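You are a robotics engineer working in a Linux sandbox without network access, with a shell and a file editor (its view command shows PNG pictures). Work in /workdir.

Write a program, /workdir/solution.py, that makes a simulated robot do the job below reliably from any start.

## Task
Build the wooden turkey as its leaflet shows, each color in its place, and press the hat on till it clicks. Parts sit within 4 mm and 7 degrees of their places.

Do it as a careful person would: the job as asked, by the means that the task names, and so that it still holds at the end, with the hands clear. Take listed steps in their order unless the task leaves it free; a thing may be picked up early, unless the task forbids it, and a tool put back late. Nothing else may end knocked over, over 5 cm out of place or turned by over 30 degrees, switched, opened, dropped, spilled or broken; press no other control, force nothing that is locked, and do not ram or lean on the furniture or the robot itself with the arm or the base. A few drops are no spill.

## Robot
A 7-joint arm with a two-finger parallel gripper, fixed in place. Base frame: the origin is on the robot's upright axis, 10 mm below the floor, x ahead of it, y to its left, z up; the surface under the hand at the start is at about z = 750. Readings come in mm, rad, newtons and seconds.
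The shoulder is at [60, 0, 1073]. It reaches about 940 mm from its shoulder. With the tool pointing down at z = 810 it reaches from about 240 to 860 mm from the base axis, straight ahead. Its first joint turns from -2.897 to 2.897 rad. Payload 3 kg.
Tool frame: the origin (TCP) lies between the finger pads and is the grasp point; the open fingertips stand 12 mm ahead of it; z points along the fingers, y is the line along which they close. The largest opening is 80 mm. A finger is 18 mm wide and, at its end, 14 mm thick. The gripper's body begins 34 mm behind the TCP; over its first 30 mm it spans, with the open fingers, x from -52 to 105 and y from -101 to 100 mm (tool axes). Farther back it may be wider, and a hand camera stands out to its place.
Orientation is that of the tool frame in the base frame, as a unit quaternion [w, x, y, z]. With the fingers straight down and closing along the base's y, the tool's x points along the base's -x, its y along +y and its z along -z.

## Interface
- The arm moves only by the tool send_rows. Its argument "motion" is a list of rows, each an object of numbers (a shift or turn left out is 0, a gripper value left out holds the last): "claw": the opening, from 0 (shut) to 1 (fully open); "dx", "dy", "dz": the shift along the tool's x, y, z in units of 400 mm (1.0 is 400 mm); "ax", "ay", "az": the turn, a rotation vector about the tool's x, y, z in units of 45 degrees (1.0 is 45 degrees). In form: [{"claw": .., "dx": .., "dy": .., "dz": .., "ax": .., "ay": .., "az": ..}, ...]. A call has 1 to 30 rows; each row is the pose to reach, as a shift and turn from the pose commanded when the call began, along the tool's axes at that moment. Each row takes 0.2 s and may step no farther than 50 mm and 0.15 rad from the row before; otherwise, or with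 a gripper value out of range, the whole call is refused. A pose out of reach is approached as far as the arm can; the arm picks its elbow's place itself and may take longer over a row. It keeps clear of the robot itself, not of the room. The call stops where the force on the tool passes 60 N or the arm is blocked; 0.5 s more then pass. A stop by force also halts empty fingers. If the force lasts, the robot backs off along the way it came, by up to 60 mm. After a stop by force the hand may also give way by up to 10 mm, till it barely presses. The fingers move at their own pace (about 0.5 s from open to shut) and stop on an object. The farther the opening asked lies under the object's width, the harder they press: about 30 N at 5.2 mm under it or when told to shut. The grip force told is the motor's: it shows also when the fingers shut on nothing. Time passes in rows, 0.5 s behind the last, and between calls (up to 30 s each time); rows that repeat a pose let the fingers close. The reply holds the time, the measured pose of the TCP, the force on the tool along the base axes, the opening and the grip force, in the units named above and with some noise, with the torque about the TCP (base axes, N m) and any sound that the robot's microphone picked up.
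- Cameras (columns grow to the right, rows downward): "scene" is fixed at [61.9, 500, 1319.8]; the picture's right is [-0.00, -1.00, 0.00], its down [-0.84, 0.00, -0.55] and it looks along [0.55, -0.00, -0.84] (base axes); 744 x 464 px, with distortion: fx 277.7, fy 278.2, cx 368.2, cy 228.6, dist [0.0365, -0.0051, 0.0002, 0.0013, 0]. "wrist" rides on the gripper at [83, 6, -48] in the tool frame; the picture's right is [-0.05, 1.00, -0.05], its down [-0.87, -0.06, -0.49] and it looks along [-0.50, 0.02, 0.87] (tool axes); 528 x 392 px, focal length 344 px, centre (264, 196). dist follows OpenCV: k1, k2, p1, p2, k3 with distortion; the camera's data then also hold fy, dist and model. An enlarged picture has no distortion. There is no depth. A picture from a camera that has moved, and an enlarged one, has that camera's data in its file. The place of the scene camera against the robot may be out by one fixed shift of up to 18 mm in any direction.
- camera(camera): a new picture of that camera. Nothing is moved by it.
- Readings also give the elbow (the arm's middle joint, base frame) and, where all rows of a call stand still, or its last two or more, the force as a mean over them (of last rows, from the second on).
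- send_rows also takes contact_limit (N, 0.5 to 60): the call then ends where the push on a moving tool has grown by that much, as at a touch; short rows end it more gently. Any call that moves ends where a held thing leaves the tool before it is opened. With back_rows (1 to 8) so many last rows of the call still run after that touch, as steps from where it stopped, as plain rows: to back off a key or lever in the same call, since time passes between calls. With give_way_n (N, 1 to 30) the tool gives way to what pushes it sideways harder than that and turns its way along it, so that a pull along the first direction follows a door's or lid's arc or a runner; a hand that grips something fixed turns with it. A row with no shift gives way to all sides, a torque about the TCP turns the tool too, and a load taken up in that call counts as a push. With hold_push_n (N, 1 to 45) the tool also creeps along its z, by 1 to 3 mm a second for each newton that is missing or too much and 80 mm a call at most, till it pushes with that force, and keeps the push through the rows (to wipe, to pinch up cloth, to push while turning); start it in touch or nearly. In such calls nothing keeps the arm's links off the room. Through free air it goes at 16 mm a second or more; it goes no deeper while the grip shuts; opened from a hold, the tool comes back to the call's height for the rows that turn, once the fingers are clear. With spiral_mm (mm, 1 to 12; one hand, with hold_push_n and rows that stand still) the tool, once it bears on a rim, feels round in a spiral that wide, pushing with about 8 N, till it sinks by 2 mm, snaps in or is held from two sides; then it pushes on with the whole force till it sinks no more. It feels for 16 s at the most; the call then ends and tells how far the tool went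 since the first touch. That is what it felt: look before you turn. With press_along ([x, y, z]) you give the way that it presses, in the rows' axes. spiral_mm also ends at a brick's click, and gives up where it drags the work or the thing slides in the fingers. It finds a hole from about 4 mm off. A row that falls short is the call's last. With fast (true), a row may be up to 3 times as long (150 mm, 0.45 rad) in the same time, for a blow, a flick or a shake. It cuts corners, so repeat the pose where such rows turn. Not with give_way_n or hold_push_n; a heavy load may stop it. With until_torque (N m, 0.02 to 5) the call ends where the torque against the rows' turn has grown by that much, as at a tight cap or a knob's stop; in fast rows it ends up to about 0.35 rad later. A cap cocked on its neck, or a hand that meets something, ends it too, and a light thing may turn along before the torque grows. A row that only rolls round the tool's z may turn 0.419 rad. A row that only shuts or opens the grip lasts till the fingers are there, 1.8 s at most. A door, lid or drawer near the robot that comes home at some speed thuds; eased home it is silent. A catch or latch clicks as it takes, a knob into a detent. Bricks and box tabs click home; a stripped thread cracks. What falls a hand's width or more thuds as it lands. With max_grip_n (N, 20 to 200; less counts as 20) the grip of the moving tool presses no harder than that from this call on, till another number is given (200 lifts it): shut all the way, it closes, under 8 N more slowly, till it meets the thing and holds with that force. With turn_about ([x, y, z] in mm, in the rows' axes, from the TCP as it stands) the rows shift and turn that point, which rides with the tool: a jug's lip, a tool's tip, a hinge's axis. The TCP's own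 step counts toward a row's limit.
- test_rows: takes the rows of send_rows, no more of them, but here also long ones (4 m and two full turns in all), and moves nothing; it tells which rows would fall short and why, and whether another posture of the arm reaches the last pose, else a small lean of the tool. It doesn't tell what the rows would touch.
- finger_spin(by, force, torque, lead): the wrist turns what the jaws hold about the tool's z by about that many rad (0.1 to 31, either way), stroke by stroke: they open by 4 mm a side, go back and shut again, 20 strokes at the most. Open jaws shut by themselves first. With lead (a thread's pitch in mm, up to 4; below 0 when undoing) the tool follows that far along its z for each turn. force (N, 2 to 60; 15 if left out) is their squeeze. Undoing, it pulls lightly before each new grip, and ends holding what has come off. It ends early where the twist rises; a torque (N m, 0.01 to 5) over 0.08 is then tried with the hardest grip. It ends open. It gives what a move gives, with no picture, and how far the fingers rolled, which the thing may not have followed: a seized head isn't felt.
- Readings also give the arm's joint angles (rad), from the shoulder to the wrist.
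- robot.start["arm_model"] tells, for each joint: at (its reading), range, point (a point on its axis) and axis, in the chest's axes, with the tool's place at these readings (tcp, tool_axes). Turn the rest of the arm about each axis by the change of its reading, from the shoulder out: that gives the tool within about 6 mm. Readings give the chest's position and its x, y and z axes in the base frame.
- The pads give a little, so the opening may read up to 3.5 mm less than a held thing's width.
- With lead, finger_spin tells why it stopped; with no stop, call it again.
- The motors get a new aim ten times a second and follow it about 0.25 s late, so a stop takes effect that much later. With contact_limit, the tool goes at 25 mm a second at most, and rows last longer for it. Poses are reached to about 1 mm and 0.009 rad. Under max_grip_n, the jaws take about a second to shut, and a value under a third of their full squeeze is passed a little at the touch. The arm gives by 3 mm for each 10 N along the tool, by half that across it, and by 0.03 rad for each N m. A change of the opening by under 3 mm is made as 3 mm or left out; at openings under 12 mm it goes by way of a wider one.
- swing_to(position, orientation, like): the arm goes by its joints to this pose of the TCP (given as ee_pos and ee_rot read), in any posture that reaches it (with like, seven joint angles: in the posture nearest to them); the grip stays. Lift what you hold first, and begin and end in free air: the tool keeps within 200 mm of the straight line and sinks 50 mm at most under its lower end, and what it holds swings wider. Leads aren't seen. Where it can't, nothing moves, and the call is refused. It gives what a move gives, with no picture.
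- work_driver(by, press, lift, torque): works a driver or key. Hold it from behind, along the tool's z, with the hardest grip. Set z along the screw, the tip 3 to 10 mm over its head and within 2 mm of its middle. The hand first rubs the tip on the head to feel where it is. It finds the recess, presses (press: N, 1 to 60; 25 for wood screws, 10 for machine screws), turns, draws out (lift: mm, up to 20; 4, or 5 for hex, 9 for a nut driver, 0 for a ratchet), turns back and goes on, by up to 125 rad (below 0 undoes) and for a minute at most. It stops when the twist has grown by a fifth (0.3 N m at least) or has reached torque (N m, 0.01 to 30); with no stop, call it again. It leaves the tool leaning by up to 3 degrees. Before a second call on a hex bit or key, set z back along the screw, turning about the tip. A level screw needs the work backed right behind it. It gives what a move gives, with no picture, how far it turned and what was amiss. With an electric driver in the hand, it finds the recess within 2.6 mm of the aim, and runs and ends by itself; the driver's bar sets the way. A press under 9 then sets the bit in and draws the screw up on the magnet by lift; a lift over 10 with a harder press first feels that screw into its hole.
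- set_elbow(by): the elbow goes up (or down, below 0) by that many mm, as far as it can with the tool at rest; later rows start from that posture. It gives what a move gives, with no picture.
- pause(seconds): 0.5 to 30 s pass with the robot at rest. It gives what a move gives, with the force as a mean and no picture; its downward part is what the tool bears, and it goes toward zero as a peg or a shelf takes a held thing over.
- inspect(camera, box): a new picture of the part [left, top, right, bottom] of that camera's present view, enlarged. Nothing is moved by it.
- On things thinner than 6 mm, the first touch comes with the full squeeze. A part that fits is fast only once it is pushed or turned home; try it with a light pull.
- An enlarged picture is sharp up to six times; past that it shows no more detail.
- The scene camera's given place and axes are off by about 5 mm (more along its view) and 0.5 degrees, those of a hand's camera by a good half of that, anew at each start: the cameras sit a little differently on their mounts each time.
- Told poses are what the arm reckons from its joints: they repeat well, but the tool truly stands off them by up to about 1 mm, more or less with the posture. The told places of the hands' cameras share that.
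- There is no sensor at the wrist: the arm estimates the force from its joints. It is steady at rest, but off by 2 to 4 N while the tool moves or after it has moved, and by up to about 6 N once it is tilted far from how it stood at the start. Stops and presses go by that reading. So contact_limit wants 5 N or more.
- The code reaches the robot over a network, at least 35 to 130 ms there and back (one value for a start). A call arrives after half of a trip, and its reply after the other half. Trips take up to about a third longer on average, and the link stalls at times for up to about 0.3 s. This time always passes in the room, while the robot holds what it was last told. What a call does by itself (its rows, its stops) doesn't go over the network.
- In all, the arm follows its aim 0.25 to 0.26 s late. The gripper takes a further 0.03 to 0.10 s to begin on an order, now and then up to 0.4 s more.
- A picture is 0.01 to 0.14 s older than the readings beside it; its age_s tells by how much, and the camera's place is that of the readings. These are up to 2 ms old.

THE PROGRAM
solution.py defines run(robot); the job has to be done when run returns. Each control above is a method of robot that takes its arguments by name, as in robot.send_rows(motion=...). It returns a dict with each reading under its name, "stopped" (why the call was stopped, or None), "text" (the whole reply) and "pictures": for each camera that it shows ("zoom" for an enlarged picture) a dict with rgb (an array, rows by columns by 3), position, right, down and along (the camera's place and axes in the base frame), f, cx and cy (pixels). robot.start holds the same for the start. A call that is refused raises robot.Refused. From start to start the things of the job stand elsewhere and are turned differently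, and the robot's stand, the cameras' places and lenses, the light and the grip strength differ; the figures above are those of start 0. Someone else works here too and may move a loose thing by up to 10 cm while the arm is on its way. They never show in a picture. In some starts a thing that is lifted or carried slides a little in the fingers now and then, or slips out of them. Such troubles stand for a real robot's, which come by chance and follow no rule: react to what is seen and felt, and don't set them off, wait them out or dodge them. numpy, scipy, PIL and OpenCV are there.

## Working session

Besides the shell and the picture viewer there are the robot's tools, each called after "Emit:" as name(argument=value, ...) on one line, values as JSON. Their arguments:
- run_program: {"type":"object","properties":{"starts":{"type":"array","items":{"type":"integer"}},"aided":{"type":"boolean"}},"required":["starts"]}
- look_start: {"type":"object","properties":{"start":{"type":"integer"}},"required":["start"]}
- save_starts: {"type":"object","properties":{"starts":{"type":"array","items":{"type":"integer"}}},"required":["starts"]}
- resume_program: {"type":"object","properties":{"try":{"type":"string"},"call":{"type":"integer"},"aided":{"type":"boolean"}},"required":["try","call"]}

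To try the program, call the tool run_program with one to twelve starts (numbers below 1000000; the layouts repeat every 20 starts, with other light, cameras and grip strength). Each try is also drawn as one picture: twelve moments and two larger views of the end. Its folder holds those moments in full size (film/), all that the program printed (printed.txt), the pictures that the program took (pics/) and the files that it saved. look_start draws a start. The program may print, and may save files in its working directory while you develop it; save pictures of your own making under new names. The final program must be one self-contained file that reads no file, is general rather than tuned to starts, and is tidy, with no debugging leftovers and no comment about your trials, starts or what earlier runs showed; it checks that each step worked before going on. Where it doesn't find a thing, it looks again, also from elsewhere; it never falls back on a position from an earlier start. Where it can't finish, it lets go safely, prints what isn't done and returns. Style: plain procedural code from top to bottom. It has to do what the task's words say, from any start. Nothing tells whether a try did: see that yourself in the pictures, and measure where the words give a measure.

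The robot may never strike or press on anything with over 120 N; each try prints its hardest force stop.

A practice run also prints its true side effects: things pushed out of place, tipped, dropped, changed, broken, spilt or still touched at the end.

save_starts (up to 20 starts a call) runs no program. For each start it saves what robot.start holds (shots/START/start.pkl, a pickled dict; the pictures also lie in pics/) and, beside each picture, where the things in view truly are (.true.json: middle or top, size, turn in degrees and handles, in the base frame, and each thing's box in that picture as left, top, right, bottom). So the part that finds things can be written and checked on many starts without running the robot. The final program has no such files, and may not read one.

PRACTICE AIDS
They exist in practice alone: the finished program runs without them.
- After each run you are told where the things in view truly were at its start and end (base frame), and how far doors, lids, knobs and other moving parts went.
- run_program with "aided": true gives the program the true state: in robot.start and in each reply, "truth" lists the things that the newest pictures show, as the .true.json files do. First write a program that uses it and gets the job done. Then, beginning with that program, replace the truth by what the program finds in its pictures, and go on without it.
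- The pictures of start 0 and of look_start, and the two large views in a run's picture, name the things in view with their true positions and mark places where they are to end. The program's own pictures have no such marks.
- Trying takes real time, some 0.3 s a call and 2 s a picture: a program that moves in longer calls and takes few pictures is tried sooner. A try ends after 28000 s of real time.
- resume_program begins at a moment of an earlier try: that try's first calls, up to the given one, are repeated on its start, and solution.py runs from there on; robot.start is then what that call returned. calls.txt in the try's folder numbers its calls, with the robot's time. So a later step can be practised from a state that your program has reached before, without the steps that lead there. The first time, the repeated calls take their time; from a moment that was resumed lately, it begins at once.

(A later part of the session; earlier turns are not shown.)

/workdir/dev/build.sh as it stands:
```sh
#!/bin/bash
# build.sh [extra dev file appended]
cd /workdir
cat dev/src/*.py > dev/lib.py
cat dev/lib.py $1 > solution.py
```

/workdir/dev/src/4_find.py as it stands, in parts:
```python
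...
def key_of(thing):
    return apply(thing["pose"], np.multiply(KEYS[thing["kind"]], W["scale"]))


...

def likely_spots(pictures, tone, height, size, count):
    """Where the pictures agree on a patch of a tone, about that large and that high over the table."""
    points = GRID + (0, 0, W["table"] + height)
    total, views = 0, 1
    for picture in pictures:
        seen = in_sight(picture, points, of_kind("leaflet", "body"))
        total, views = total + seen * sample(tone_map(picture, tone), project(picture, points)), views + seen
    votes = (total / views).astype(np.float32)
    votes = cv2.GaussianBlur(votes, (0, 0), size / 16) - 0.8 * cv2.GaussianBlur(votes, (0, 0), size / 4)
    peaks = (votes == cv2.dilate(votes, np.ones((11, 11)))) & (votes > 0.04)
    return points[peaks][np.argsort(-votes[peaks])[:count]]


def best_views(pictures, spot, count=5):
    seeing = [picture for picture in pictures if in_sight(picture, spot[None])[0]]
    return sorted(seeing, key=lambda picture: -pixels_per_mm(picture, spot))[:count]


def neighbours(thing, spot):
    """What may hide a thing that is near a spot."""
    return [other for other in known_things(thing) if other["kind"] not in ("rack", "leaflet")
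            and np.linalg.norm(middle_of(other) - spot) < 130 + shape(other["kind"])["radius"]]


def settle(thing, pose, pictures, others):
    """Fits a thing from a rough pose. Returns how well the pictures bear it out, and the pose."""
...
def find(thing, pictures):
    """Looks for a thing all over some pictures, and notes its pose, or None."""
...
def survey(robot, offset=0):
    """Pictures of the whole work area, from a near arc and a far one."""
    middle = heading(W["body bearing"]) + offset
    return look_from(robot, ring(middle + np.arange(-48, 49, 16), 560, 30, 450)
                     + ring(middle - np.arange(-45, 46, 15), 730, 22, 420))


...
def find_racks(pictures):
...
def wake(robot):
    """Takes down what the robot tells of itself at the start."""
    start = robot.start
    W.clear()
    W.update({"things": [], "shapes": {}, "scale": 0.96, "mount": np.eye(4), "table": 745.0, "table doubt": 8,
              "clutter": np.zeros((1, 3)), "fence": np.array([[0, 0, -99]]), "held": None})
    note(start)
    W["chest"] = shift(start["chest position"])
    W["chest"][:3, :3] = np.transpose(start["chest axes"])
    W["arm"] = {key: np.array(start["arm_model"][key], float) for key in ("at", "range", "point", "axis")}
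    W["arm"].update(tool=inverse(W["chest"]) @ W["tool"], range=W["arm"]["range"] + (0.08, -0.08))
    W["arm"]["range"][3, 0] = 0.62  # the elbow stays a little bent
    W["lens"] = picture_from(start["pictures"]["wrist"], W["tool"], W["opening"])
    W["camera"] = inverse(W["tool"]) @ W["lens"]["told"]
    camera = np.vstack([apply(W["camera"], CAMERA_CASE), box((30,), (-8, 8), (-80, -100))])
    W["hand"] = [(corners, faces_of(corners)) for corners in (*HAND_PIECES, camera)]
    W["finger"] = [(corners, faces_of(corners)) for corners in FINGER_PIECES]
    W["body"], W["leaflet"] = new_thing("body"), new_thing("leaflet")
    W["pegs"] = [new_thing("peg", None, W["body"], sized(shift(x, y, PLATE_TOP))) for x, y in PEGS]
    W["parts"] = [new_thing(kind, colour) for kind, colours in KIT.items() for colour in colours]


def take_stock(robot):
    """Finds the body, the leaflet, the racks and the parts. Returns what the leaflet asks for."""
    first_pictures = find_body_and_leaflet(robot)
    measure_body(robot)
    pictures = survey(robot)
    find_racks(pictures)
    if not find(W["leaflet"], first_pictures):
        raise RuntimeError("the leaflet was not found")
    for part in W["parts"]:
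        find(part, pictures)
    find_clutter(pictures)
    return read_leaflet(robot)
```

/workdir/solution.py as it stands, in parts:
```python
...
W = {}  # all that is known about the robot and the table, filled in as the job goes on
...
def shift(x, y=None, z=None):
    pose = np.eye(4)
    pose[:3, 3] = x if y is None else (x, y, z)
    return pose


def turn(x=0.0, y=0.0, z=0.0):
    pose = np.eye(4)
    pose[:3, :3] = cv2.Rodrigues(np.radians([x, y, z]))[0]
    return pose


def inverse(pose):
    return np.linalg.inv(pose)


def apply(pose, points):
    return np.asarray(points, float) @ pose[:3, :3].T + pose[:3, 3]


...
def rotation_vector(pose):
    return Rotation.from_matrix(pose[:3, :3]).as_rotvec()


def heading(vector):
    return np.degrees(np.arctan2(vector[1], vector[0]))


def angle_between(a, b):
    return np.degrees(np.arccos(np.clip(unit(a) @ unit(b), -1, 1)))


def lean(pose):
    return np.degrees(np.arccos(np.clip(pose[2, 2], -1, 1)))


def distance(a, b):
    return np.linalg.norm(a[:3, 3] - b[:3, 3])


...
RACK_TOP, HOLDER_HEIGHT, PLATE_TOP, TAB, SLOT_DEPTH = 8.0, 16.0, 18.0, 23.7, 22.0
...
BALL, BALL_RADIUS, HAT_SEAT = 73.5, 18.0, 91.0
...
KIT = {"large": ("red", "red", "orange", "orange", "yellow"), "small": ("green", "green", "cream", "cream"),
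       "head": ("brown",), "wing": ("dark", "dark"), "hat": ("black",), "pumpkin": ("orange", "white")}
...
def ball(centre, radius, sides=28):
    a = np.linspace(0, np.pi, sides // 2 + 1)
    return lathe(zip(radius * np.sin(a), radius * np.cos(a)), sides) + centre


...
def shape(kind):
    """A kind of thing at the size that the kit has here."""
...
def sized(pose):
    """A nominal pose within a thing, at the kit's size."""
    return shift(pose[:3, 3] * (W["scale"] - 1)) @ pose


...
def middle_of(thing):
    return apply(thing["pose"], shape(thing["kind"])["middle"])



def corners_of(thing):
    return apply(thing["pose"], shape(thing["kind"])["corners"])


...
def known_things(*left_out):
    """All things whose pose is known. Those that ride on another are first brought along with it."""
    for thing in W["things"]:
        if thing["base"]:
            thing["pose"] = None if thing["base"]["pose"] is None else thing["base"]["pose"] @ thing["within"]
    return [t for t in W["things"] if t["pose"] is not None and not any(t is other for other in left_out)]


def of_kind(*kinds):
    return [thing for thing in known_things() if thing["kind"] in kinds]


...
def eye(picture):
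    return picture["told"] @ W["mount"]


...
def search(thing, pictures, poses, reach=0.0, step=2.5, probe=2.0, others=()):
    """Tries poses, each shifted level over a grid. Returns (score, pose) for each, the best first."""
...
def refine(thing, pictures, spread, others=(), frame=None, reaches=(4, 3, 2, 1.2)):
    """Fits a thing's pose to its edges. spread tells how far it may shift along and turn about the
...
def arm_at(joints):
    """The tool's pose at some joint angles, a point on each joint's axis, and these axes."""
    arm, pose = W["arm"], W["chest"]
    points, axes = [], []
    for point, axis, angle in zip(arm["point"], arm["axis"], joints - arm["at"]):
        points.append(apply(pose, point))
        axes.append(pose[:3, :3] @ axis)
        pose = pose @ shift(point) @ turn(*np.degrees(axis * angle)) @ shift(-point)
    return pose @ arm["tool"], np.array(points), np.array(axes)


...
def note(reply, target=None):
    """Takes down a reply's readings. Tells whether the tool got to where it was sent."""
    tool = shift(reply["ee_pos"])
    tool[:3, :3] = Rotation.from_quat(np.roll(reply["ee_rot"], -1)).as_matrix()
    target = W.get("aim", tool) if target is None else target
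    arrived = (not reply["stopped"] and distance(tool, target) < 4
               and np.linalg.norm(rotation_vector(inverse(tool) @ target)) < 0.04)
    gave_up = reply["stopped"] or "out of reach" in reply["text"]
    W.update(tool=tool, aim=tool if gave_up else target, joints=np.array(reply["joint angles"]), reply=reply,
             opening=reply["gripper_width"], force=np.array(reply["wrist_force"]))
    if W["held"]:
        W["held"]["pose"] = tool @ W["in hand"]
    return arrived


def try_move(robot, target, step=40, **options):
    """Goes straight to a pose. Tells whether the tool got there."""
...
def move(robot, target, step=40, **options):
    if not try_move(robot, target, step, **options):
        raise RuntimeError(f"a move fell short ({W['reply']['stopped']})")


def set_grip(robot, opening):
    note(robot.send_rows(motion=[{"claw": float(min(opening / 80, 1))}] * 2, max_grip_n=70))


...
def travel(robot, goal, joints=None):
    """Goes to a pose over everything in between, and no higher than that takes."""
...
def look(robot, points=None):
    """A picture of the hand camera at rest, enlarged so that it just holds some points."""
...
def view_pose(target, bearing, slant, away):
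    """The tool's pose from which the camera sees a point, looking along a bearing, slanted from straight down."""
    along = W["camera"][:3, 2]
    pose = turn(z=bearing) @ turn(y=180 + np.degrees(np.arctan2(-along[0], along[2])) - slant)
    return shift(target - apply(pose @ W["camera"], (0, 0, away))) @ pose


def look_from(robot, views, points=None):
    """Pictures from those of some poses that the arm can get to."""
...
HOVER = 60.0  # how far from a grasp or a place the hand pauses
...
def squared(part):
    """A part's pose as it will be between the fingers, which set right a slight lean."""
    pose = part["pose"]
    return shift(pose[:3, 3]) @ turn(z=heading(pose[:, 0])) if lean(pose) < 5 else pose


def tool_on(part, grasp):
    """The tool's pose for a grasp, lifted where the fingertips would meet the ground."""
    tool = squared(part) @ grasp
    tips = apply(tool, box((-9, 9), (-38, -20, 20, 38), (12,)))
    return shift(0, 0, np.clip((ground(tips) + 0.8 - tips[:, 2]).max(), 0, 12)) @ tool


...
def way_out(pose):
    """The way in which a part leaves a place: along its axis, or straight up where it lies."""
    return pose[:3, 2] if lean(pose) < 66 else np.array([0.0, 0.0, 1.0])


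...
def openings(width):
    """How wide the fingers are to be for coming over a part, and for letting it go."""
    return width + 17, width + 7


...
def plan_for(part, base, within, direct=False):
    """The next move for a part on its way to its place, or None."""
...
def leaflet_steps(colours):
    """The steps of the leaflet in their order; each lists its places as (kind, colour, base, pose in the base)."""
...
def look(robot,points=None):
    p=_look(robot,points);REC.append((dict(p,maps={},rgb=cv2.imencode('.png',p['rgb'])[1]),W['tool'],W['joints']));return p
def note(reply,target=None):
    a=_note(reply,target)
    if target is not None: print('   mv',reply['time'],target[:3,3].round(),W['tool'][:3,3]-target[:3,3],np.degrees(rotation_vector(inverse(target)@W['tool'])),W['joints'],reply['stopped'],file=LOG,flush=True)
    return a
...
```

View /workdir/start0/pics/000_scene.png

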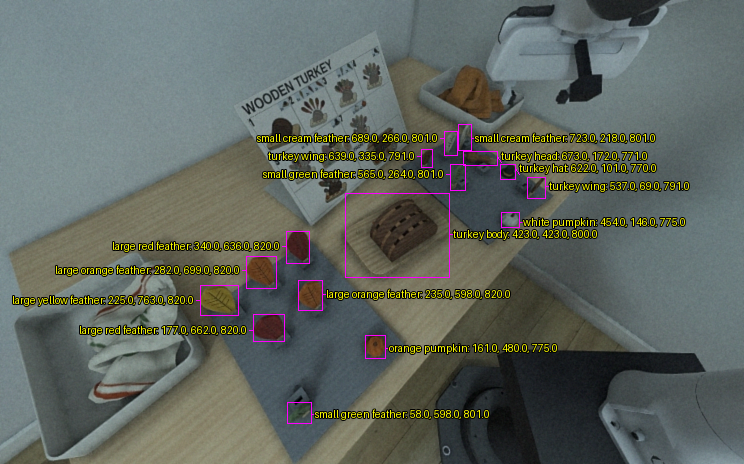

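```bash
cd /workdir && cat > dev/src/6_work.py <<'EOF'


# ---------------------------------------------------------------- handling parts

NEAR = 32.0  # how far over its seat a part is lined up
LOOSE, RIDING, FLAT = (3, 3, 0.7, 1.5, 1.5, 4), (1, 1, 1, 2, 2, 2), (4, 4, 0.5, 0.1, 0.1, 2)


def name_of(thing):
    return " ".join(word for word in (thing["colour"], thing["kind"]) if word)


def place_at(thing, pose):
    thing["pose"] = pose
    if thing["base"]:
        thing["within"] = inverse(thing["base"]["pose"]) @ pose
    known_things()


def follow(thing, pictures, reach, spread):
    """Fits anew a thing that should be where it was, or nearly. Tells whether it is."""
    others = neighbours(thing, middle_of(thing))
    starts = (thing["pose"], search(thing, pictures, [thing["pose"]], reach, 1.4, 1.2, others)[0][1])
    fits = [refine(dict(thing, pose=pose), pictures, spread, others, reaches=(3, 2, 1.2)) for pose in starts]
    pose, share = fits[int(fits[1][1] > fits[0][1] + 0.05)]
    if share > 0.4:
        place_at(thing, pose)
    return share > 0.4


def close_pictures(robot, thing, radius):
    spot = key_of(thing) if thing["kind"] == "body" else middle_of(thing)
    views = [view_pose(spot, heading(spot) + swing, slant, 150 + 1.2 * radius)
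             for swing, slant in ((-55, 38), (0, 22), (55, 38))]
    return look_from(robot, views, ball(spot, radius, 8))


def examine(robot, part):
    """Finds from near just how a loose part stands or lies."""
    pictures = close_pictures(robot, part, shape(part["kind"])["radius"] + 15)
    others, poses = neighbours(part, middle_of(part)), [part["pose"]]
    if part["kind"] == "head" and lean(part["pose"]) > 15:
        pivot = sized(shift(0, 0, BALL))
        level = part["pose"] @ pivot @ turn(z=heading(part["pose"][2]))
        poses += [level @ turn(y=tip) @ turn(z=roll) @ inverse(pivot) for tip in (-10, 0, 10) for roll in range(0, 360, 15)]
    rough = search(part, pictures, poses, 6, 2, 1.5, others)[:4]
    merit, pose = max((settle(part, pose, pictures, others) for _, pose in rough), key=lambda fit: fit[0])
    if merit < 0.35:
        raise RuntimeError(f"the {name_of(part)} is not where it was")
    place_at(part, pose)


def fetch(robot, plan):
    """Takes hold of a part and lifts it out of where it is."""
    part, width = plan["part"], plan["width"]
    set_grip(robot, openings(width)[bool(part["base"])])
    travel(robot, tool_on(part, plan["grasp"]) @ shift(0, 0, -HOVER), plan["take joints"])
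    W["retreat"] = W["aim"]
    for back in (32, 0):
        if not follow(part, [look(robot, corners_of(part))], 4, LOOSE):
            raise RuntimeError(f"the {name_of(part)} is not under the hand")
        move(robot, tool_on(part, plan["grasp"]) @ shift(0, 0, -back), 3 + back / 3, contact_limit=9)
    off = apply(inverse(W["tool"]), W["aim"][:3, 3]) * (1, 0, 1)
    set_grip(robot, 0)
    if not -4.5 < W["opening"] - width < 3:
        raise RuntimeError(f"the fingers missed the {name_of(part)}")
    out = way_out(squared(part))
    W.update({"held": part, "in hand": shift(off) @ inverse(W["aim"]) @ squared(part),
              "retreat": shift(out * HOVER) @ W["aim"]})
    part["base"] = None
    move(robot, shift(out * SLOT_DEPTH) @ W["aim"], 3, contact_limit=20)
    move(robot, W["retreat"], 15)
    check_hold(look(robot, corners_of(part)))


def check_hold(picture):
    """Sees how the held part sits between the fingers; it may have slid or turned there."""
    part, tool = W["held"], W["tool"]
    others = neighbours(part, middle_of(part))
    spread = (0.7, 0.3, 0.7, 0.7, 2, 0.7) if W["opening"] < 7 else (1, 0.5, 1, 2, 2, 2)
    slips = [tool @ shift(x, 0, z) @ turn(y=a) @ W["in hand"]
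             for x in (-4, 0, 4) for z in (-4, 0, 4, 8) for a in range(-16, 17, 4)]
    starts = [part["pose"]] + [pose for _, pose in search(part, [picture], slips, probe=1.5, others=others)[:2]]
    fits = [refine(dict(part, pose=pose), [picture], spread, others, tool) for pose in starts]
    pose, share = max(fits, key=lambda fit: fit[1] + 0.08 * (fit is fits[0]))
    if share > 0.3:
        part["pose"], W["in hand"] = pose, inverse(tool) @ pose
    return share > 0.3


def check_base(robot, base):
    """Sees the held part and what it is to go on in one picture, so that the camera's errors cancel."""
    on_turkey = base and base["kind"] != "holder"
    shown = [W["held"]] + [base] * bool(base)
    points = [corners_of(thing) for thing in shown if thing is not W["body"]]
    picture = look(robot, np.vstack(points + [ball(key_of(W["body"]), 65, 8)] * bool(on_turkey)))
    if on_turkey and not follow(W["body"], [picture], 10, FLAT):
        raise RuntimeError("the body is not where it was")
    if base and base is not W["body"]:
        follow(base, [picture], 3 if on_turkey else 7, RIDING if base["kind"] == "head" else FLAT)
    check_hold(picture)


def press(robot, out, force, **options):
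    """Presses the held part toward its seat, and eases off again."""
    along = (-out @ W["aim"][:3, :3]).tolist()
    note(robot.send_rows(motion=[{"dz": 0.0}] * 15, hold_push_n=force, press_along=along, **options))
    for _ in range(4):
        push = W["force"] @ out
        if push < 5:
            break
        try_move(robot, shift(out * max(1, 0.2 * push)) @ W["aim"], 2)
    W["aim"] = W["tool"]


def put(robot, plan):
    """Brings the held part to a place, lines it up by sight, sets it in and lets it go."""
    part, base = W["held"], plan["base"]

    def goal():
        return base["pose"] @ plan["within"] if base else plan["within"]

    def over(height):
        return shift(out * height) @ goal() @ inverse(W["in hand"])

    def to_go():
        return goal()[:3, 3] - part["pose"][:3, 3]

    out = way_out(goal() if base else np.eye(4))
    W["retreat"] = None
    travel(robot, shift(0, 0, 50) @ over(HOVER), plan["leave joints"])
    check_base(robot, base)
    move(robot, over(HOVER), 15)
    W["retreat"] = W["aim"]
    for _ in range(3):
        move(robot, over(NEAR), 5, contact_limit=9)
        check_base(robot, base)
        if np.linalg.norm(to_go() + out * NEAR) < 2:
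            break
    seat = shift(to_go() + W["tool"][:3, 3] - W["aim"][:3, 3]) @ W["aim"]
    move(robot, shift(out * (NEAR - 5)) @ seat, 2, contact_limit=9)
    try_move(robot, shift(-out * 0.7) @ seat, 1.2, contact_limit=7)
    if part["kind"] == "hat" and base:
        press(robot, out, 44, spiral_mm=4)
    elif base and -to_go() @ out > 2:
        press(robot, out, 12, spiral_mm=4)
    if base:
        check_base(robot, base)
        if np.linalg.norm(to_go()) > 4:
            raise RuntimeError(f"the {name_of(part)} did not go in")
    let_go(robot, plan["width"])
    part["base"] = base if base and base["kind"] != "holder" else None
    place_at(part, goal())


def let_go(robot, width):
    W.update(held=None, retreat=W["aim"] @ shift(0, 0, -HOVER))
    set_grip(robot, openings(width)[1])
    move(robot, W["aim"] @ shift(0, 0, -25), 4, contact_limit=12)
    move(robot, W["retreat"], 15)
    W["retreat"] = None


# ---------------------------------------------------------------- the job

def sits_in(part, place):
    kind, colour, base, within = place
    if (part["kind"], part["colour"]) != (kind, colour) or part["base"] is not base or base["pose"] is None:
        return False
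    ideal = dict(part, pose=base["pose"] @ within)
    return (np.linalg.norm(middle_of(part) - middle_of(ideal)) < 3.5
            and angle_between(part["pose"][:3, 2], ideal["pose"][:3, 2]) < 6)


def open_places(places):
    return [place for place in places if not any(sits_in(part, place) for part in W["parts"])]


def next_move(parts, place):
    for direct in (True, False):
        plans = [plan for plan in (plan_for(part, *place[2:], direct) for part in parts) if plan]
        best = min(plans, key=lambda plan: plan["cost"], default=None)
        if best and (best["cost"] < 6 or not direct):
            return best
    raise RuntimeError(f"no way was found to bring a {place[1]} {place[0]} to its place")


def advance(robot, place, places):
    """Moves a part to a place, or to where it can be taken better."""
    if not W["held"]:
        parts = [part for part in of_kind(place[0])
                 if part["colour"] == place[1] and not any(sits_in(part, other) for other in places)]
        if not parts:
            raise RuntimeError(f"no {place[1]} {place[0]} was found")
        part = parts[0] if len(parts) == 1 else next_move(parts, place)["part"]
        examine(robot, part)
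        fetch(robot, next_move([part], place))
    put(robot, next_move([W["held"]], place))


def check_turkey(robot):
    """Looks the turkey over, and notes how each part sits on it."""
    pictures = close_pictures(robot, W["body"], 135)
    if not follow(W["body"], pictures, 10, FLAT):
        raise RuntimeError("the body is not where it was")
    for part in of_kind(*KIT):
        if part["base"] and not follow(part, pictures, 3, (2, 2, 2, 3, 3, 3)):
            raise RuntimeError(f"the {name_of(part)} is not in its place")


def build(robot, steps):
    places, due = sum(steps, []), []
    for step in steps:
        due += step
        for _ in range(3 * len(due)):
            if not open_places(due):
                break
            advance(robot, open_places(due)[0], places)
            if not open_places(due):
                check_turkey(robot)
        if open_places(due):
            raise RuntimeError("a part does not stay in its place")


def back_off(robot):
    """Gets the hand clear after some trouble."""
    note(robot.pause(seconds=1.0))
    if W["held"] and W["opening"] < 2:
        W["held"]["pose"], W["held"] = None, None
    if not W["held"] and W["reply"]["grasp_force"] > 5:
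        set_grip(robot, max(13, W["opening"] + 7))
    if W["retreat"] is not None:
        try_move(robot, W["retreat"], 4, contact_limit=25)
    W["retreat"] = None


def look_again(robot, offset):
    """Goes over the whole table for what has moved or fallen."""
    pictures = survey(robot, offset)
    lost = []
    for thing in [W["body"]] + of_kind("rack") + W["parts"]:
        if thing is W["held"]:
            continue
        merit = 0
        if thing["pose"] is not None:
            spot = middle_of(thing)
            merit, pose = settle(thing, thing["pose"], best_views(pictures, spot), neighbours(thing, spot))
        if merit > 0.35:
            place_at(thing, thing["pose"] if thing["base"] else pose)
        elif thing["kind"] == "rack":
            find_racks(pictures)
        elif thing["kind"] == "body":
            if not find(thing, pictures):
                raise RuntimeError("the body was not found")
            known_things()
        else:
            thing["pose"] = thing["base"] = None
            lost.append(thing)
    for part in lost:
        find(part, pictures)


def run(robot):
    wake(robot)
    steps = []
    for attempt in range(12):
        try:
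            if attempt:
                back_off(robot)
            if steps:
                look_again(robot, (0, 7, -7)[attempt % 3])
            else:
                steps = leaflet_steps(take_stock(robot))
            build(robot, steps)
            break
        except (RuntimeError, robot.Refused) as trouble:
            print("Trouble:", trouble)
    for kind, colour, _, _ in open_places(sum(steps, [])):
        print("Not done:", colour, kind)
EOF
sed -i 's/"held": None})/"held": None, "retreat": None})/' dev/src/4_find.py
cat > dev/dbg.py <<'EOF'


# ======== dev wrapper
import pickle,time,traceback,copy,sys
np.set_printoptions(precision=2,suppress=True,linewidth=200)
LOG=open('log.txt','w');RECF=open('rec.pkl','wb');NP=[0];TROUBLES=[0];MAXT=3
def L(*a): print(f"[{W.get('reply',{}).get('time',0):.0f}|{time.process_time():.0f}]",*a,file=LOG,flush=True)
def snap(): return dict(W,shapes={},lens=None,clutter=None,reply=None)
def dpose(a,b):
    d=inverse(a)@b;return np.r_[d[:3,3],np.degrees(rotation_vector(d))].round(1)
def wrap(name):
    def deco(g):
        f=globals()[name];globals()[name]=lambda *a,**k:g(f,*a,**k)
    return deco
TRUTH=[None]
@wrap('look')
def _(f,robot,points=None):
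    p=f(robot,points);p['n']=NP[0];NP[0]+=1
    pickle.dump((dict(p,maps={},rgb=cv2.imencode('.jpg',p['rgb'],[1,97,cv2.IMWRITE_JPEG_SAMPLING_FACTOR,cv2.IMWRITE_JPEG_SAMPLING_FACTOR_444])[1]),snap(),TRUTH[0],[x.name for x in traceback.extract_stack() if x.name not in('_','<lambda>')][-4:]),RECF);RECF.flush();return p
@wrap('note')
def _(f,reply,target=None):
    a=f(reply,target)
    extra={k:v for k,v in reply.items() if k not in KEYS0}
    if target is not None and (reply['stopped'] or np.linalg.norm(W['force'])>6 or distance(target,W['tool'])>1.3) or extra and reply['time']>0:
        L('   mv',None if target is None else (W['tool'][:3,3]-target[:3,3]).round(1),'F',W['force'],reply['stopped'],extra or '')
    return a
KEYS0={'time','ee_pos','ee_rot','wrist_force','ft_torque','gripper_width','grasp_force','joint angles','elbow','chest position','chest axes','stopped','text','pictures','truth','mean force','mean_force'}
@wrap('find')
def _(f,t,P):
    r=f(t,P);L('find',t['kind'],t['colour'],round(t['merit'],2),r and (middle_of(t).round(),round(lean(t['pose']))));return r
SH=[]
@wrap('refine')
def _(f,*a,**k):
    r=f(*a,**k);SH.append(round(float(r[1]),2));return r
@wrap('follow')
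def _(f,t,P,*a):
    p0=t['pose'];SH.clear();r=f(t,P,*a);L('  follow',name_of(t),[p['n'] for p in P],SH,dpose(p0,t['pose']),'' if r else 'NO');return r
@wrap('check_hold')
def _(f,p,*a):
    p0=W['held']['pose'];SH.clear();r=f(p,*a);L('  hold',p['n'],SH,dpose(p0,W['held']['pose']),'w',W['opening'],'' if r else 'NO');return r
@wrap('examine')
def _(f,robot,t):
    p0=t['pose'];SH.clear();f(robot,t);L('EXAMINE',name_of(t),NP[0]-1,SH,dpose(p0,t['pose']),'at',middle_of(t).round(1),'lean',round(lean(t['pose']),1))
@wrap('fetch')
def _(f,robot,m):
    T=tool_on(m['part'],m['grasp']);L('FETCH call',CALLS[0],name_of(m['part']),'cost',round(m['cost'],1),'w',round(m['width'],1),'tilt',round(180-lean(T)),'to',m['base'] and m['base']['kind']);f(robot,m)
@wrap('put')
def _(f,robot,m):
    save();L('PUT call',CALLS[0],name_of(m['part']),'cost',round(m['cost'],1),'to',m['base'] and m['base']['kind']);f(robot,m)
@wrap('advance')
def _(f,*a):
    save();L('ADV call',CALLS[0]);f(*a)
@wrap('let_go')
def _(f,robot,*a):
    L('  release F',W['force']);f(robot,*a)
@wrap('take_stock')
def _(f,robot):
    if 'ans' not in W: W['ans']=f(robot)
    print(' '.join(''.join(c[0] for c in v) for v in W['ans'].values()),round(W['scale'],3));pickle.dump(dict(W,shapes={}),open('w0.pkl','wb'));return W['ans']
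def save(): pickle.dump(dict(W,shapes={},lens=dict(W['lens'],rgb=W['lens']['rgb'].shape),reply=None),open(f'w_{CALLS[0]}.pkl','wb'))
class Stop(BaseException): pass
_print=print
def print(*a,**k):
    _print(*a,**k)
    if a and a[0]=='Trouble:':
        L('TROUBLE call',CALLS[0],a[1],[x.name+':'+str(x.lineno) for x in traceback.extract_tb(sys.exc_info()[2]) if x.name not in('_','<lambda>')]);TROUBLES[0]+=1
        if TROUBLES[0]>=MAXT: raise Stop()
CALLS=[0]
@wrap('run')
def _(f,robot0):
    class R:
        start=robot0.start;Refused=robot0.Refused
        def __getattr__(s,k):
            g=getattr(robot0,k)
            def h(**kw):
                CALLS[0]+=1
                try: r=g(**kw)
                except robot0.Refused as e: L('REFUSED',k,str(e)[:200],kw.get('position'),kw.get('like'));raise
                if k=='inspect': TRUTH[0]=r.get('truth')
                if 'hold_push_n' in kw: L('  PUSH',kw['hold_push_n'],r['text'][:900].replace('\n',' | '))
                return r
            return h
    try: f(R())
    except Stop: pass
    except Exception: print(traceback.format_exc()[-700:])
    L('END')
EOF
dev/build.sh dev/dbg.py && python -c "import ast;ast.parse(open('solution.py').read())"; python -c "import cv2;print(cv2.__version__, cv2.IMWRITE_JPEG_SAMPLING_FACTOR)"; df -h /workdir | tail -1; du -sh runs
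```

```text
4.12.0 7
/dev/vda        252G  2.2G   79G   3% /
802M	runs
```

Emit:
run_program(starts=[54,56], aided=true)

```text
start 54: the program ran to its end; ended at 893 s after 643 calls; force stops 0; side effects: none; picture: runs/014_start54/film.png
truly, at the start (base frame, mm): turkey body middle [413.0, 251.0, 798.0], turned 161.0 degrees; large orange feather middle [250.0, 448.0, 819.0], turned -36.0 degrees; large orange feather middle [276.0, 558.0, 819.0], turned -36.0 degrees; large yellow feather middle [207.0, 610.0, 819.0], turned -36.0 degrees; large red feather middle [346.0, 507.0, 819.0], turned -36.0 degrees; large red feather middle [179.0, 500.0, 819.0], turned -36.0 degrees; small green feather middle [610.0, 63.0, 799.0], turned 142.0 degrees; small cream feather middle [640.0, 196.0, 799.0], turned 142.0 degrees; small cream feather middle [73.0, 416.0, 799.0], turned 152.0 degrees; small green feather middle [708.0, 142.0, 799.0], turned 142.0 degrees; turkey wing middle [751.0, 74.0, 789.0], turned 160.0 degrees; turkey wing middle [638.0, -75.0, 789.0], turned 142.0 degrees; turkey head middle [629.0, -17.0, 769.0], turned 114.0 degrees; orange pumpkin middle [206.0, 347.0, 773.0], turned 45.0 degrees; white pumpkin middle [503.0, -11.0, 773.0], turned 11.0 degrees; turkey hat middle [545.0, 103.0, 768.0], turned -145.0 degrees
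truly, at the end (base frame, mm): turkey body middle [489.0, 225.0, 798.0], turned 153.0 degrees; large yellow feather middle [465.0, 178.0, 891.0], turned -27.0 degrees; large red feather middle [392.0, 217.0, 852.0], turned -27.0 degrees; large red feather middle [424.0, 201.0, 880.0], turned 153.0 degrees; small cream feather middle [460.0, 213.0, 869.0], turned 153.0 degrees; turkey wing middle [702.0, 12.0, 789.0], turned 142.0 degrees; turkey head middle [659.0, -41.0, 767.0], turned 139.0 degrees; orange pumpkin middle [206.0, 347.0, 773.0], turned 45.0 degrees; white pumpkin middle [527.0, -30.0, 773.0], turned 10.0 degrees; turkey hat middle [569.0, 83.0, 768.0], turned -145.0 degrees; small feather rack middle [661.0, 31.0, 759.0], turned -39.0 degrees; orange t-shirt middle [990.0, 48.0, 782.0], its own corners (two of the hem, then the upper outer ends) [[928.0, 98.0, 752.0], [987.0, 55.0, 752.0], [960.0, -57.0, 752.0], [1001.0, 142.0, 752.0]], the middle of its top edge [1036.0, -26.0, 756.0], 20% lying open; shirt basket middle [984.0, 41.0, 773.0], turned -131.0 degrees
ooyrr gccg ow 0.99
Trouble: the body is not where it was
Trouble: the body is not where it was
Trouble: no orange large was found

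start 56: the program ran to its end; ended at 869 s after 628 calls; force stops 0; side effects: turkey wing1 is still touched; picture: runs/014_start56/film.png
truly, at the start (base frame, mm): turkey body middle [497.0, 240.0, 782.0], turned -12.0 degrees; large red feather middle [276.0, 494.0, 802.0], turned -55.0 degrees; large orange feather middle [385.0, 517.0, 802.0], turned -55.0 degrees; large yellow feather middle [337.0, 587.0, 802.0], turned -55.0 degrees; large red feather middle [433.0, 448.0, 802.0], turned -55.0 degrees; large orange feather middle [325.0, 424.0, 802.0], turned -55.0 degrees; small green feather middle [634.0, -130.0, 783.0], turned 129.0 degrees; small cream feather middle [693.0, 128.0, 783.0], turned -51.0 degrees; small green feather middle [801.0, -3.0, 783.0], turned 129.0 degrees; small cream feather middle [170.0, 457.0, 783.0], turned -55.0 degrees; turkey wing middle [755.0, 38.0, 773.0], turned 146.0 degrees; turkey wing middle [629.0, 53.0, 773.0], turned 125.0 degrees; turkey head middle [689.0, 63.0, 753.0], turned -66.0 degrees; orange pumpkin middle [222.0, 369.0, 757.0], turned 117.0 degrees; white pumpkin middle [586.0, 32.0, 757.0], turned 43.0 degrees; turkey hat middle [522.0, -21.0, 752.0], turned -147.0 degrees
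truly, at the end (base frame, mm): turkey body middle [491.0, 239.0, 782.0], turned -13.0 degrees; large red feather middle [547.0, 276.0, 862.0], turned -13.0 degrees; large orange feather middle [582.0, 268.0, 835.0], turned -13.0 degrees; large yellow feather middle [503.0, 287.0, 872.0], turned -13.0 degrees; large red feather middle [423.0, 305.0, 835.0], turned -13.0 degrees; large orange feather middle [458.0, 298.0, 862.0], turned 167.0 degrees; small green feather middle [444.0, 273.0, 835.0], turned -13.0 degrees; small cream feather middle [548.0, 249.0, 835.0], turned 167.0 degrees; small green feather middle [516.0, 257.0, 851.0], turned -13.0 degrees; small cream feather middle [477.0, 266.0, 851.0], turned -13.0 degrees; turkey wing middle [424.0, 246.0, 806.0], turned 167.0 degrees; turkey wing middle [554.0, 215.0, 806.0], turned 170.0 degrees; turkey head middle [688.0, 63.0, 754.0], turned -64.0 degrees; orange pumpkin middle [222.0, 369.0, 757.0], turned 117.0 degrees; white pumpkin middle [586.0, 32.0, 757.0], turned 43.0 degrees; turkey hat middle [522.0, -21.0, 752.0], turned -147.0 degrees
royro gcgc ow 0.97
Trouble: the dark wing did not go in
Trouble: the dark wing did not go in
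Trouble: the dark wing did not go in
```

```bash
cd /workdir && cut -c1-220 runs/014_start54/log.txt | grep -v "^.*find " | head -150
```

```text
[71|6]    mv [-1.4  0.8 -0.5] F [ 0.1 -0.5 -0.5] None 
[108|23] ADV call 84
[120|24] EXAMINE orange large 30 [0.98] [ 0.2  0.1  0.8 -0.1  0.1  0.2] at [276.1 558.6 819.4] lean 1.2
[120|24] FETCH call 93 orange large cost 0.3 w 5.9 tilt 15 to body
[122|24]    mv None F [-0.4  0.7 -0.6] None {"joints allow a turn about the tool's z of": [2.967, -2.618]}
[124|24]   follow orange large [31] [0.93, 0.93] [-0.7  0.1 -0.   0.   0.1  0.2] 
[126|24]    mv [-0.1 -0.   0.4] F [-1.   0.1  0.2] None {"joints allow a turn about the tool's z of": [3.665, -2.793]}
[127|24]   follow orange large [32] [0.89, 0.89] [-0.1 -0.3 -0.  -0.1  0.3 -0.1] 
[130|24]    mv [0.3 0.3 0.1] F [-0.3 -1.1  0.8] None {"joints allow a turn about the tool's z of": [3.665, -2.793]}
[131|24]    mv None F [ 0.1 -1.   1.3] None {"joints allow a turn about the tool's z of": [3.665, -2.793]}
[133|24]    mv [ 0.  -0.   0.5] F [-1.3 -0.9 -0.3] None {"joints allow a turn about the tool's z of": [3.665, -2.793]}
[135|24]    mv [-0.6  0.3 -0.7] F [ 0.5 -0.3 -1.5] None {"joints allow a turn about the tool's z of": [3.665, -2.618]}
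[136|24]   hold 33 [0.89, 0.84, 0.89] [ 0.6  0.3  0.4  0.1 -0.1  0.1] w 5.8 
[136|24] PUT call 106 orange large cost 0.2 to body
[137|24]    mv [ 0.1 -0.5  0.9] F [-0.7 -0.8 -1.4] None {"joints allow a turn about the tool's z of": [3.316, -2.618]}
[141|24]    mv [ 0.  -0.2 -0.2] F [-0.5  0.7 -1.5] None {"joints allow a turn about the tool's z of": [4.887, -0.873]}
[142|24]   follow body [34] [0.79, 0.79] [ 0.4 -0.2  0.1 -0.   0.   0. ] 
[142|24]   hold 34 [0.89, 0.77, 0.84] [ 0.1 -0.  -0.2 -0.  -0.1  0.4] w 5.8 
[144|24]    mv [-0.8 -0.4  0.2] F [ 1.7 -0.7 -1.5] None {"joints allow a turn about the tool's z of": [5.236, -0.873]}
[146|24]    mv [-0.6  0.1  0.4] F [-0.3 -2.1 -1.8] None {"joints allow a turn about the tool's z of": [4.887, -0.873]}
[147|24]   follow body [35] [0.84, 0.84] [-0.3  0.1 -0.   0.  -0.  -0. ] 
[147|24]   hold 35 [0.92, 0.92, 0.86] [-0.7 -0.2 -0.1 -0.1  0.4  0.2] w 5.8 
[148|24]    mv [0.1 0.1 0.2] F [ 0.2 -1.1 -1.6] None {"joints allow a turn about the tool's z of": [4.887, -0.873]}
[154|24]    mv [ 0.7 -0.6  0.5] F [ 2.6 -0.1  0.8] None {"joints allow a turn about the tool's z of": [4.887, -0.873]}
[155|24]   follow body [36] [0.86, 0.86] [ 0.   0.2  0.  -0.  -0.  -0. ] 
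[155|25]   hold 36 [0.9, 0.86, 0.82] [ 0.2 -0.6  0.  -0.3 -0.1 -0.1] w 5.8 
[155|25]   release F [ 2.8 -0.6  1.4]
[156|25]    mv None F [ 0.9  1.  -0.8] None {"joints allow a turn about the tool's z of": [4.887, -0.873]}
[158|25]    mv [ 0.3 -0.2  0.3] F [ 0.7 -0.7 -1.9] None {"joints allow a turn about the tool's z of": [4.887, -0.873]}
[160|25]    mv [-0.2  0.3  0. ] F [ 0.3  0.5 -1.1] None {"joints allow a turn about the tool's z of": [4.887, -0.873]}
[160|25] ADV call 122
[175|27] EXAMINE red large 39 [0.97] [ 0.1 -0.1  0.6 -1.2 -0.   0.2] at [345.3 506.3 819. ] lean 0.3
[175|28] FETCH call 131 red large cost 1.4 w 5.9 tilt 0 to body
[178|28]    mv None F [-0.6  1.1 -1. ] None {"joints allow a turn about the tool's z of": [2.967, -2.618]}
[180|28]   follow red large [40] [0.93, 0.93] [ 0.   0.6 -0.   0.2  0.1  0.2] 
[182|28]    mv [ 0.2 -0.1  0.5] F [ 0.  -0.5 -0.3] None {"joints allow a turn about the tool's z of": [4.189, -2.793]}
[183|28]   follow red large [41] [0.94, 0.94] [ 0.1 -0.2 -0.   0.   0.1  0. ] 
[186|28]    mv [ 0.2 -0.1  0.3] F [-0.7  0.   1.1] None {"joints allow a turn about the tool's z of": [4.189, -2.793]}
[187|28]    mv None F [-1.1 -0.2  1.1] None {"joints allow a turn about the tool's z of": [4.189, -2.793]}
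[190|28]    mv [-0.  -0.2 -0.1] F [-0.7  1.7 -0.9] None {"joints allow a turn about the tool's z of": [4.189, -2.793]}
[191|28]    mv [0.4 0.2 0.2] F [ 0.1  0.  -0.6] None {"joints allow a turn about the tool's z of": [3.665, -2.269]}
[192|28]   hold 42 [0.9, 0.86, 0.91] [-0.3  0.6  0.2  0.2  0.2  0.2] w 5.8 
[192|28] PUT call 144 red large cost 1.4 to body
[196|28]   follow body [43] [0.89, 0.89] [-0.4 -0.1 -0.  -0.   0.  -0.1] 
[196|28]   hold 43 [0.89, 0.89, 0.87] [ 0.1 -0.3  0.1 -0.1  0.   0.2] w 5.8 
[197|28]    mv [0.3 0.1 0.5] F [-0.9  0.  -0.3] None {"joints allow a turn about the tool's z of": [2.793, -2.967]}
[199|28]    mv [-0.5 -0.3 -0.2] F [-1.  -0.6  1.1] None {"joints allow a turn about the tool's z of": [2.793, -2.967]}
[200|28]   follow body [44] [0.94, 0.94] [ 0.2  0.2  0.1 -0.   0.  -0. ] 
[200|28]   hold 44 [0.89, 0.89, 0.89] [-0.4 -0.2  0.1 -0.1  0.2  0. ] w 5.8 
[202|28]    mv [ 0.1 -0.1  0.4] F [-1.6 -0.4  0.1] None {"joints allow a turn about the tool's z of": [2.618, -2.967]}
[207|28]    mv [-0.5  0.4  0.1] F [-0.6  0.7  1.1] None {"joints allow a turn about the tool's z of": [2.618, -2.967]}
[208|28]   follow body [45] [0.92, 0.92] [-0.2 -0.1  0.2 -0.   0.   0. ] 
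[208|28]   hold 45 [0.89, 0.89, 0.89] [-0.   0.1 -0.   0.1  0.  -0.1] w 5.8 
[208|28]   release F [-0.6  0.6  1.3]
[210|28]    mv None F [ 0.  -0.9 -0.5] None {"joints allow a turn about the tool's z of": [2.618, -2.967]}
[212|28]    mv [0.1 0.4 0.2] F [-0.9  0.2  0.2] None {"joints allow a turn about the tool's z of": [2.618, -2.967]}
[213|28]    mv [-0.5 -0.2  0.4] F [-1.4  0.1 -0.6] None {"joints allow a turn about the tool's z of": [2.793, -2.967]}
[213|28] ADV call 158
[225|28] EXAMINE orange large 48 [0.98] [ 0.5 -0.4  0.1 -1.5 -0.3 -0.2] at [248.7 447.4 819.1] lean 0.2
[225|29] FETCH call 167 orange large cost 0.1 w 5.9 tilt 0 to body
[226|29]    mv None F [-0.4  0.7  0. ] None {"joints allow a turn about the tool's z of": [3.142, -2.793]}
[229|29]   follow orange large [49] [0.86, 0.86] [-0.2  0.1  0.   0.2  0.3  0.6] 
[231|29]    mv [-0.1  0.1  0. ] F [-1.2 -0.4 -0.1] None {"joints allow a turn about the tool's z of": [3.316, -2.269]}
[232|29]   follow orange large [50] [0.86, 0.86] [ 0.3 -0.1 -0.   0.  -0.1 -0.1] 
[235|29]    mv [ 0.2  0.3 -0.1] F [-0.8 -0.6 -1.2] None {"joints allow a turn about the tool's z of": [3.491, -2.443]}
[236|29]    mv None F [-0.7 -0.3 -0.6] None {"joints allow a turn about the tool's z of": [3.491, -2.443]}
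[238|29]    mv [-0.5 -0.1 -0.1] F [-0.4 -0.6 -0.5] None {"joints allow a turn about the tool's z of": [3.491, -2.269]}
[239|29]    mv [-0.5 -0.4 -0.1] F [-0.7  0.4  0.7] None {"joints allow a turn about the tool's z of": [3.316, -2.269]}
[240|29]   hold 51 [0.84, 0.84, 0.8] [-0.2  0.2 -0.   0.1  0.1  0.7] w 5.8 
[240|29] PUT call 180 orange large cost 0.1 to body
[245|29]   follow body [52] [0.8, 0.8] [ 0.6 -0.3  0.1 -0.   0.   0.1] 
[245|29]   hold 52 [0.87, 0.87, 0.87] [-0.2  0.4  0.1  0.1  0.1 -0.3] w 5.8 
[247|29]    mv [ 0.3 -0.1 -0.2] F [ 0.4  0.6 -1.7] None {"joints allow a turn about the tool's z of": [1.571, -4.014]}
[248|29]    mv [-0.4 -0.1  0.1] F [ 0.1  0.3 -1.6] None {"joints allow a turn about the tool's z of": [1.571, -4.014]}
[250|29]   follow body [53] [0.84, 0.84] [-0.4  0.1  0.   0.  -0.   0. ] 
[250|29]   hold 53 [0.86, 0.86, 0.81] [ 0.1  0.1  0.1  0.  -0.  -0.2] w 5.8 
[251|29]    mv [ 0.3 -0.1 -0.4] F [ 0.3 -0.7  0.1] None {"joints allow a turn about the tool's z of": [1.571, -4.014]}
[256|29]    mv [ 0.2 -0.3  0.5] F [1.2 0.8 0.8] None {"joints allow a turn about the tool's z of": [1.571, -4.014]}
[258|29]   follow body [54] [0.88, 0.88] [-0.  -0.1 -0.2  0.  -0.   0. ] 
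[258|29]   hold 54 [0.9, 0.9, 0.9] [ 0.2  0.2 -0.   0.1 -0.1 -0.1] w 5.8 
[258|29]   release F [1.4 1.3 0.5]
[259|29]    mv None F [0.9 0.8 0.2] None {"joints allow a turn about the tool's z of": [1.571, -4.014]}
[261|29]    mv [-0.5  0.   0. ] F [-0.5  1.3 -1.5] None {"joints allow a turn about the tool's z of": [1.571, -4.014]}
[262|29]    mv [-0.1 -0.8  0.4] F [-0.4 -1.  -2.1] None {"joints allow a turn about the tool's z of": [1.571, -4.014]}
[262|29] ADV call 194
[273|29] EXAMINE red large 57 [0.97] [-0.1 -0.4  0.4 -1.5  0.1  1.9] at [178.3 499.5 819.3] lean 0.3
[273|30] FETCH call 203 red large cost 0.8 w 5.9 tilt 15 to body
[274|30]    mv None F [-0.9  0.6 -0.9] None {"joints allow a turn about the tool's z of": [2.967, -2.618]}
[277|30]   follow red large [58] [0.92, 0.92] [ 0.1  0.6 -0.1  0.3 -0.2  0.6] 
[279|30]    mv [ 0.  -0.2 -0.1] F [-0.5  0.3  0. ] None {"joints allow a turn about the tool's z of": [2.967, -2.793]}
[280|30]   follow red large [59] [0.92, 0.92] [-0.6 -0.2  0.1  0.   0.6  0. ] 
[283|30]    mv [-0.1  0.3  0.3] F [-0.9 -0.5  0.8] None {"joints allow a turn about the tool's z of": [3.316, -2.967]}
[284|30]    mv None F [-1.2 -0.6  0.5] None {"joints allow a turn about the tool's z of": [3.316, -2.967]}
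[286|30]    mv [-0.2  0.2  0.1] F [ 0.7 -0.1 -1.2] None {"joints allow a turn about the tool's z of": [2.967, -2.793]}
[288|30]    mv [-0.3 -0.1 -0.3] F [ 0.4 -0.1 -0.3] None {"joints allow a turn about the tool's z of": [2.967, -2.793]}
[289|30]   hold 60 [0.89, 0.89, 0.83] [ 0.5  0.4  0.2  0.1 -0.1  0.3] w 5.8 
[289|30] PUT call 216 red large cost 0.6 to body
[294|30]   follow body [61] [0.85, 0.85] [ 0.3  0.3  0.  -0.  -0.  -0.1] 
[294|30]   hold 61 [0.86, 0.86, 0.85] [ 0.1 -0.1  0.2 -0.1  0.1  0.2] w 5.8 
[295|30]    mv [-0.3 -0.5  0.5] F [0.1 1.  0.1] None {"joints allow a turn about the tool's z of": [1.222, -5.585]}
[297|30]    mv [-0.3 -0.   0.7] F [-1.2  0.1 -0.1] None {"joints allow a turn about the tool's z of": [1.222, -5.585]}
[298|30]   follow body [62] [0.93, 0.93] [ 0.2 -0.  -0.   0.  -0.  -0. ] 
[298|30]   hold 62 [0.91, 0.87, 0.77] [-0.5  0.3 -0.2  0.1  0.2 -0.1] w 5.8 
[300|30]    mv [-0.  -0.4  0.4] F [-0.3  0.6 -0.1] None {"joints allow a turn about the tool's z of": [1.222, -5.585]}
[305|30]    mv [-0.1  0.6  0.9] F [-1.5 -0.2  0.2] None {"joints allow a turn about the tool's z of": [1.396, -5.411]}
[306|31]   follow body [63] [0.95, 0.95] [ 0.1  0.   0.1 -0.  -0.  -0. ] 
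[306|31]   hold 63 [0.9, 0.9, 0.87] [-0.  -0.3 -0.2 -0.1  0.   0.2] w 5.8 
[306|31]   release F [-1.9  0.   0.4]
[308|31]    mv None F [-1.2 -0.2  1.1] None {"joints allow a turn about the tool's z of": [1.396, -5.411]}
[310|31]    mv [0.3 0.1 0.2] F [ 0.  -1.2 -0.5] None {"joints allow a turn about the tool's z of": [1.396, -5.411]}
[311|31]    mv [-0.  -0.2  0.6] F [-0.5 -0.6 -1.1] None {"joints allow a turn about the tool's z of": [1.222, -5.585]}
[311|31] ADV call 230
[321|31] EXAMINE yellow large 66 [0.98] [ 0.6 -0.8  0.7 -1.7 -0.4 -0. ] at [205.8 608.8 819.7] lean 0.2
[321|31] FETCH call 239 yellow large cost 0.1 w 5.9 tilt 0 to body
[322|31]    mv None F [-0.9  0.   0.3] None {"joints allow a turn about the tool's z of": [3.142, -2.793]}
[325|31]   follow yellow large [67] [0.86, 0.86] [-0.2  0.2 -0.   0.1 -0.   0.6] 
[327|31]    mv [-0.4  0.  -0.3] F [-0.7 -0.5 -0.3] None {"joints allow a turn about the tool's z of": [3.84, -2.967]}
[328|31]   follow yellow large [68] [0.94, 0.94] [ 0.  -0.3 -0.1  0.  -0.1  0.1] 
[331|31]    mv [-0.  -0.2 -0.4] F [ 0.3  0.4 -1. ] None {"joints allow a turn about the tool's z of": [3.84, -2.967]}
[332|31]    mv None F [ 0.   1.  -0.7] None {"joints allow a turn about the tool's z of": [3.84, -2.967]}
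[334|31]    mv [-0.2 -0.5 -0.1] F [-0.5 -0.1 -1.1] None {"joints allow a turn about the tool's z of": [3.84, -2.967]}
[335|31]    mv [-0.2 -0.3  0.2] F [ 1.3 -0.7 -0.4] None {"joints allow a turn about the tool's z of": [3.665, -2.618]}
[336|31]   hold 69 [0.89, 0.89, 0.86] [-0.2  0.2  0.1  0.   0.1  0.4] w 5.8 
[336|31] PUT call 252 yellow large cost 0.1 to body
[340|31]   follow body [70] [0.89, 0.89] [-0.5 -0.4 -0.1 -0.   0.   0. ] 
[340|31]   hold 70 [0.92, 0.92, 0.89] [-0.7 -0.3  0.  -0.2  0.3  0.1] w 5.8 
[342|31]    mv [-0.3 -0.3 -1. ] F [-1.  -0.5  0.5] None {"joints allow a turn about the tool's z of": [4.887, -2.094]}
[343|31]    mv [ 0.   0.1 -0.3] F [0.8 0.9 0.7] None {"joints allow a turn about the tool's z of": [5.061, -2.094]}
[344|31]   follow body [71] [0.93, 0.93] [ 0.1  0.3 -0.  -0.   0.  -0.2] 
[344|32]   hold 71 [0.89, 0.89, 0.87] [-0.1  0.1  0.1  0.1  0.1 -0.1] w 5.8 
[346|32]    mv [ 0.1 -0.1 -0.2] F [ 0.2 -0.6  0.4] None {"joints allow a turn about the tool's z of": [5.061, -2.094]}
[351|32]    mv [0.8 0.1 1. ] F [-0.8 -0.3  2.8] None {"joints allow a turn about the tool's z of": [5.061, -1.396]}
[352|32]   follow body [72] [0.93, 0.93] [-0.2 -0.1 -0.1 -0.   0.   0.1] 
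[352|32]   hold 72 [0.86, 0.86, 0.81] [-0.6  0.2  0.   0.1  0.3  0.3] w 5.8 
[352|32]   release F [-1.  -0.2  2.1]
[354|32]    mv None F [-0.8  0.3  0. ] None {"joints allow a turn about the tool's z of": [5.061, -1.396]}
[356|32]    mv [ 0.4 -0.1  0. ] F [-0.7  0.8 -1.3] None {"joints allow a turn about the tool's z of": [5.061, -2.094]}
[357|32]    mv [-0.3 -0.3 -0.2] F [-1.2 -0.1  0.9] None {"joints allow a turn about the tool's z of": [4.887, -2.094]}
[371|32]   follow body [73, 74, 75] [0.77, 0.77] [ 0.2 -0.3 -0.2 -0.   0.   0. ] 
[371|32]   follow red large [73, 74, 75] [0.92, 0.92] [-0.9  0.3  0.1  0.4  3.1 -1. ] 
[371|32]   follow red large [73, 74, 75] [0.95, 0.96] [ 0.5 -0.   0.3 -0.  -2.7 -1.3] 
[371|32]   follow orange large [73, 74, 75] [0.95, 0.95] [ 0.9  0.7  0.1  0.  -3.1  0.8] 
[371|32]   follow orange large [73, 74, 75] [0.95, 0.94] [-0.9 -1.1  0.2 -0.4  3.2  0.9] 
[371|32]   follow yellow large [73, 74, 75] [0.97, 0.97] [-0.2 -0.2 -0.3 -0.1  0.1 -0.9] 
[371|32] ADV call 275
[384|34] EXAMINE green small 78 [0.94] [ 0.7  0.1  1.  -0.1 -0.6 -2.5] at [707.3 142.3 800. ] lean 0.1
[384|34] FETCH call 284 green small cost 1.3 w 33.7 tilt 15 to body
[386|34]    mv None F [-0.2 -0.3 -0.5] None {"joints allow a turn about the tool's z of": [3.665, -3.142]}
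[389|34]   follow green small [79] [0.93, 0.93] [-0.  -0.4 -0.3  0.1 -0.1  0.2] 
[391|34]    mv [-0.6  0.2 -0.3] F [ 0.2 -1.  -1. ] None {"joints allow a turn about the tool's z of": [3.142, -3.316]}
```

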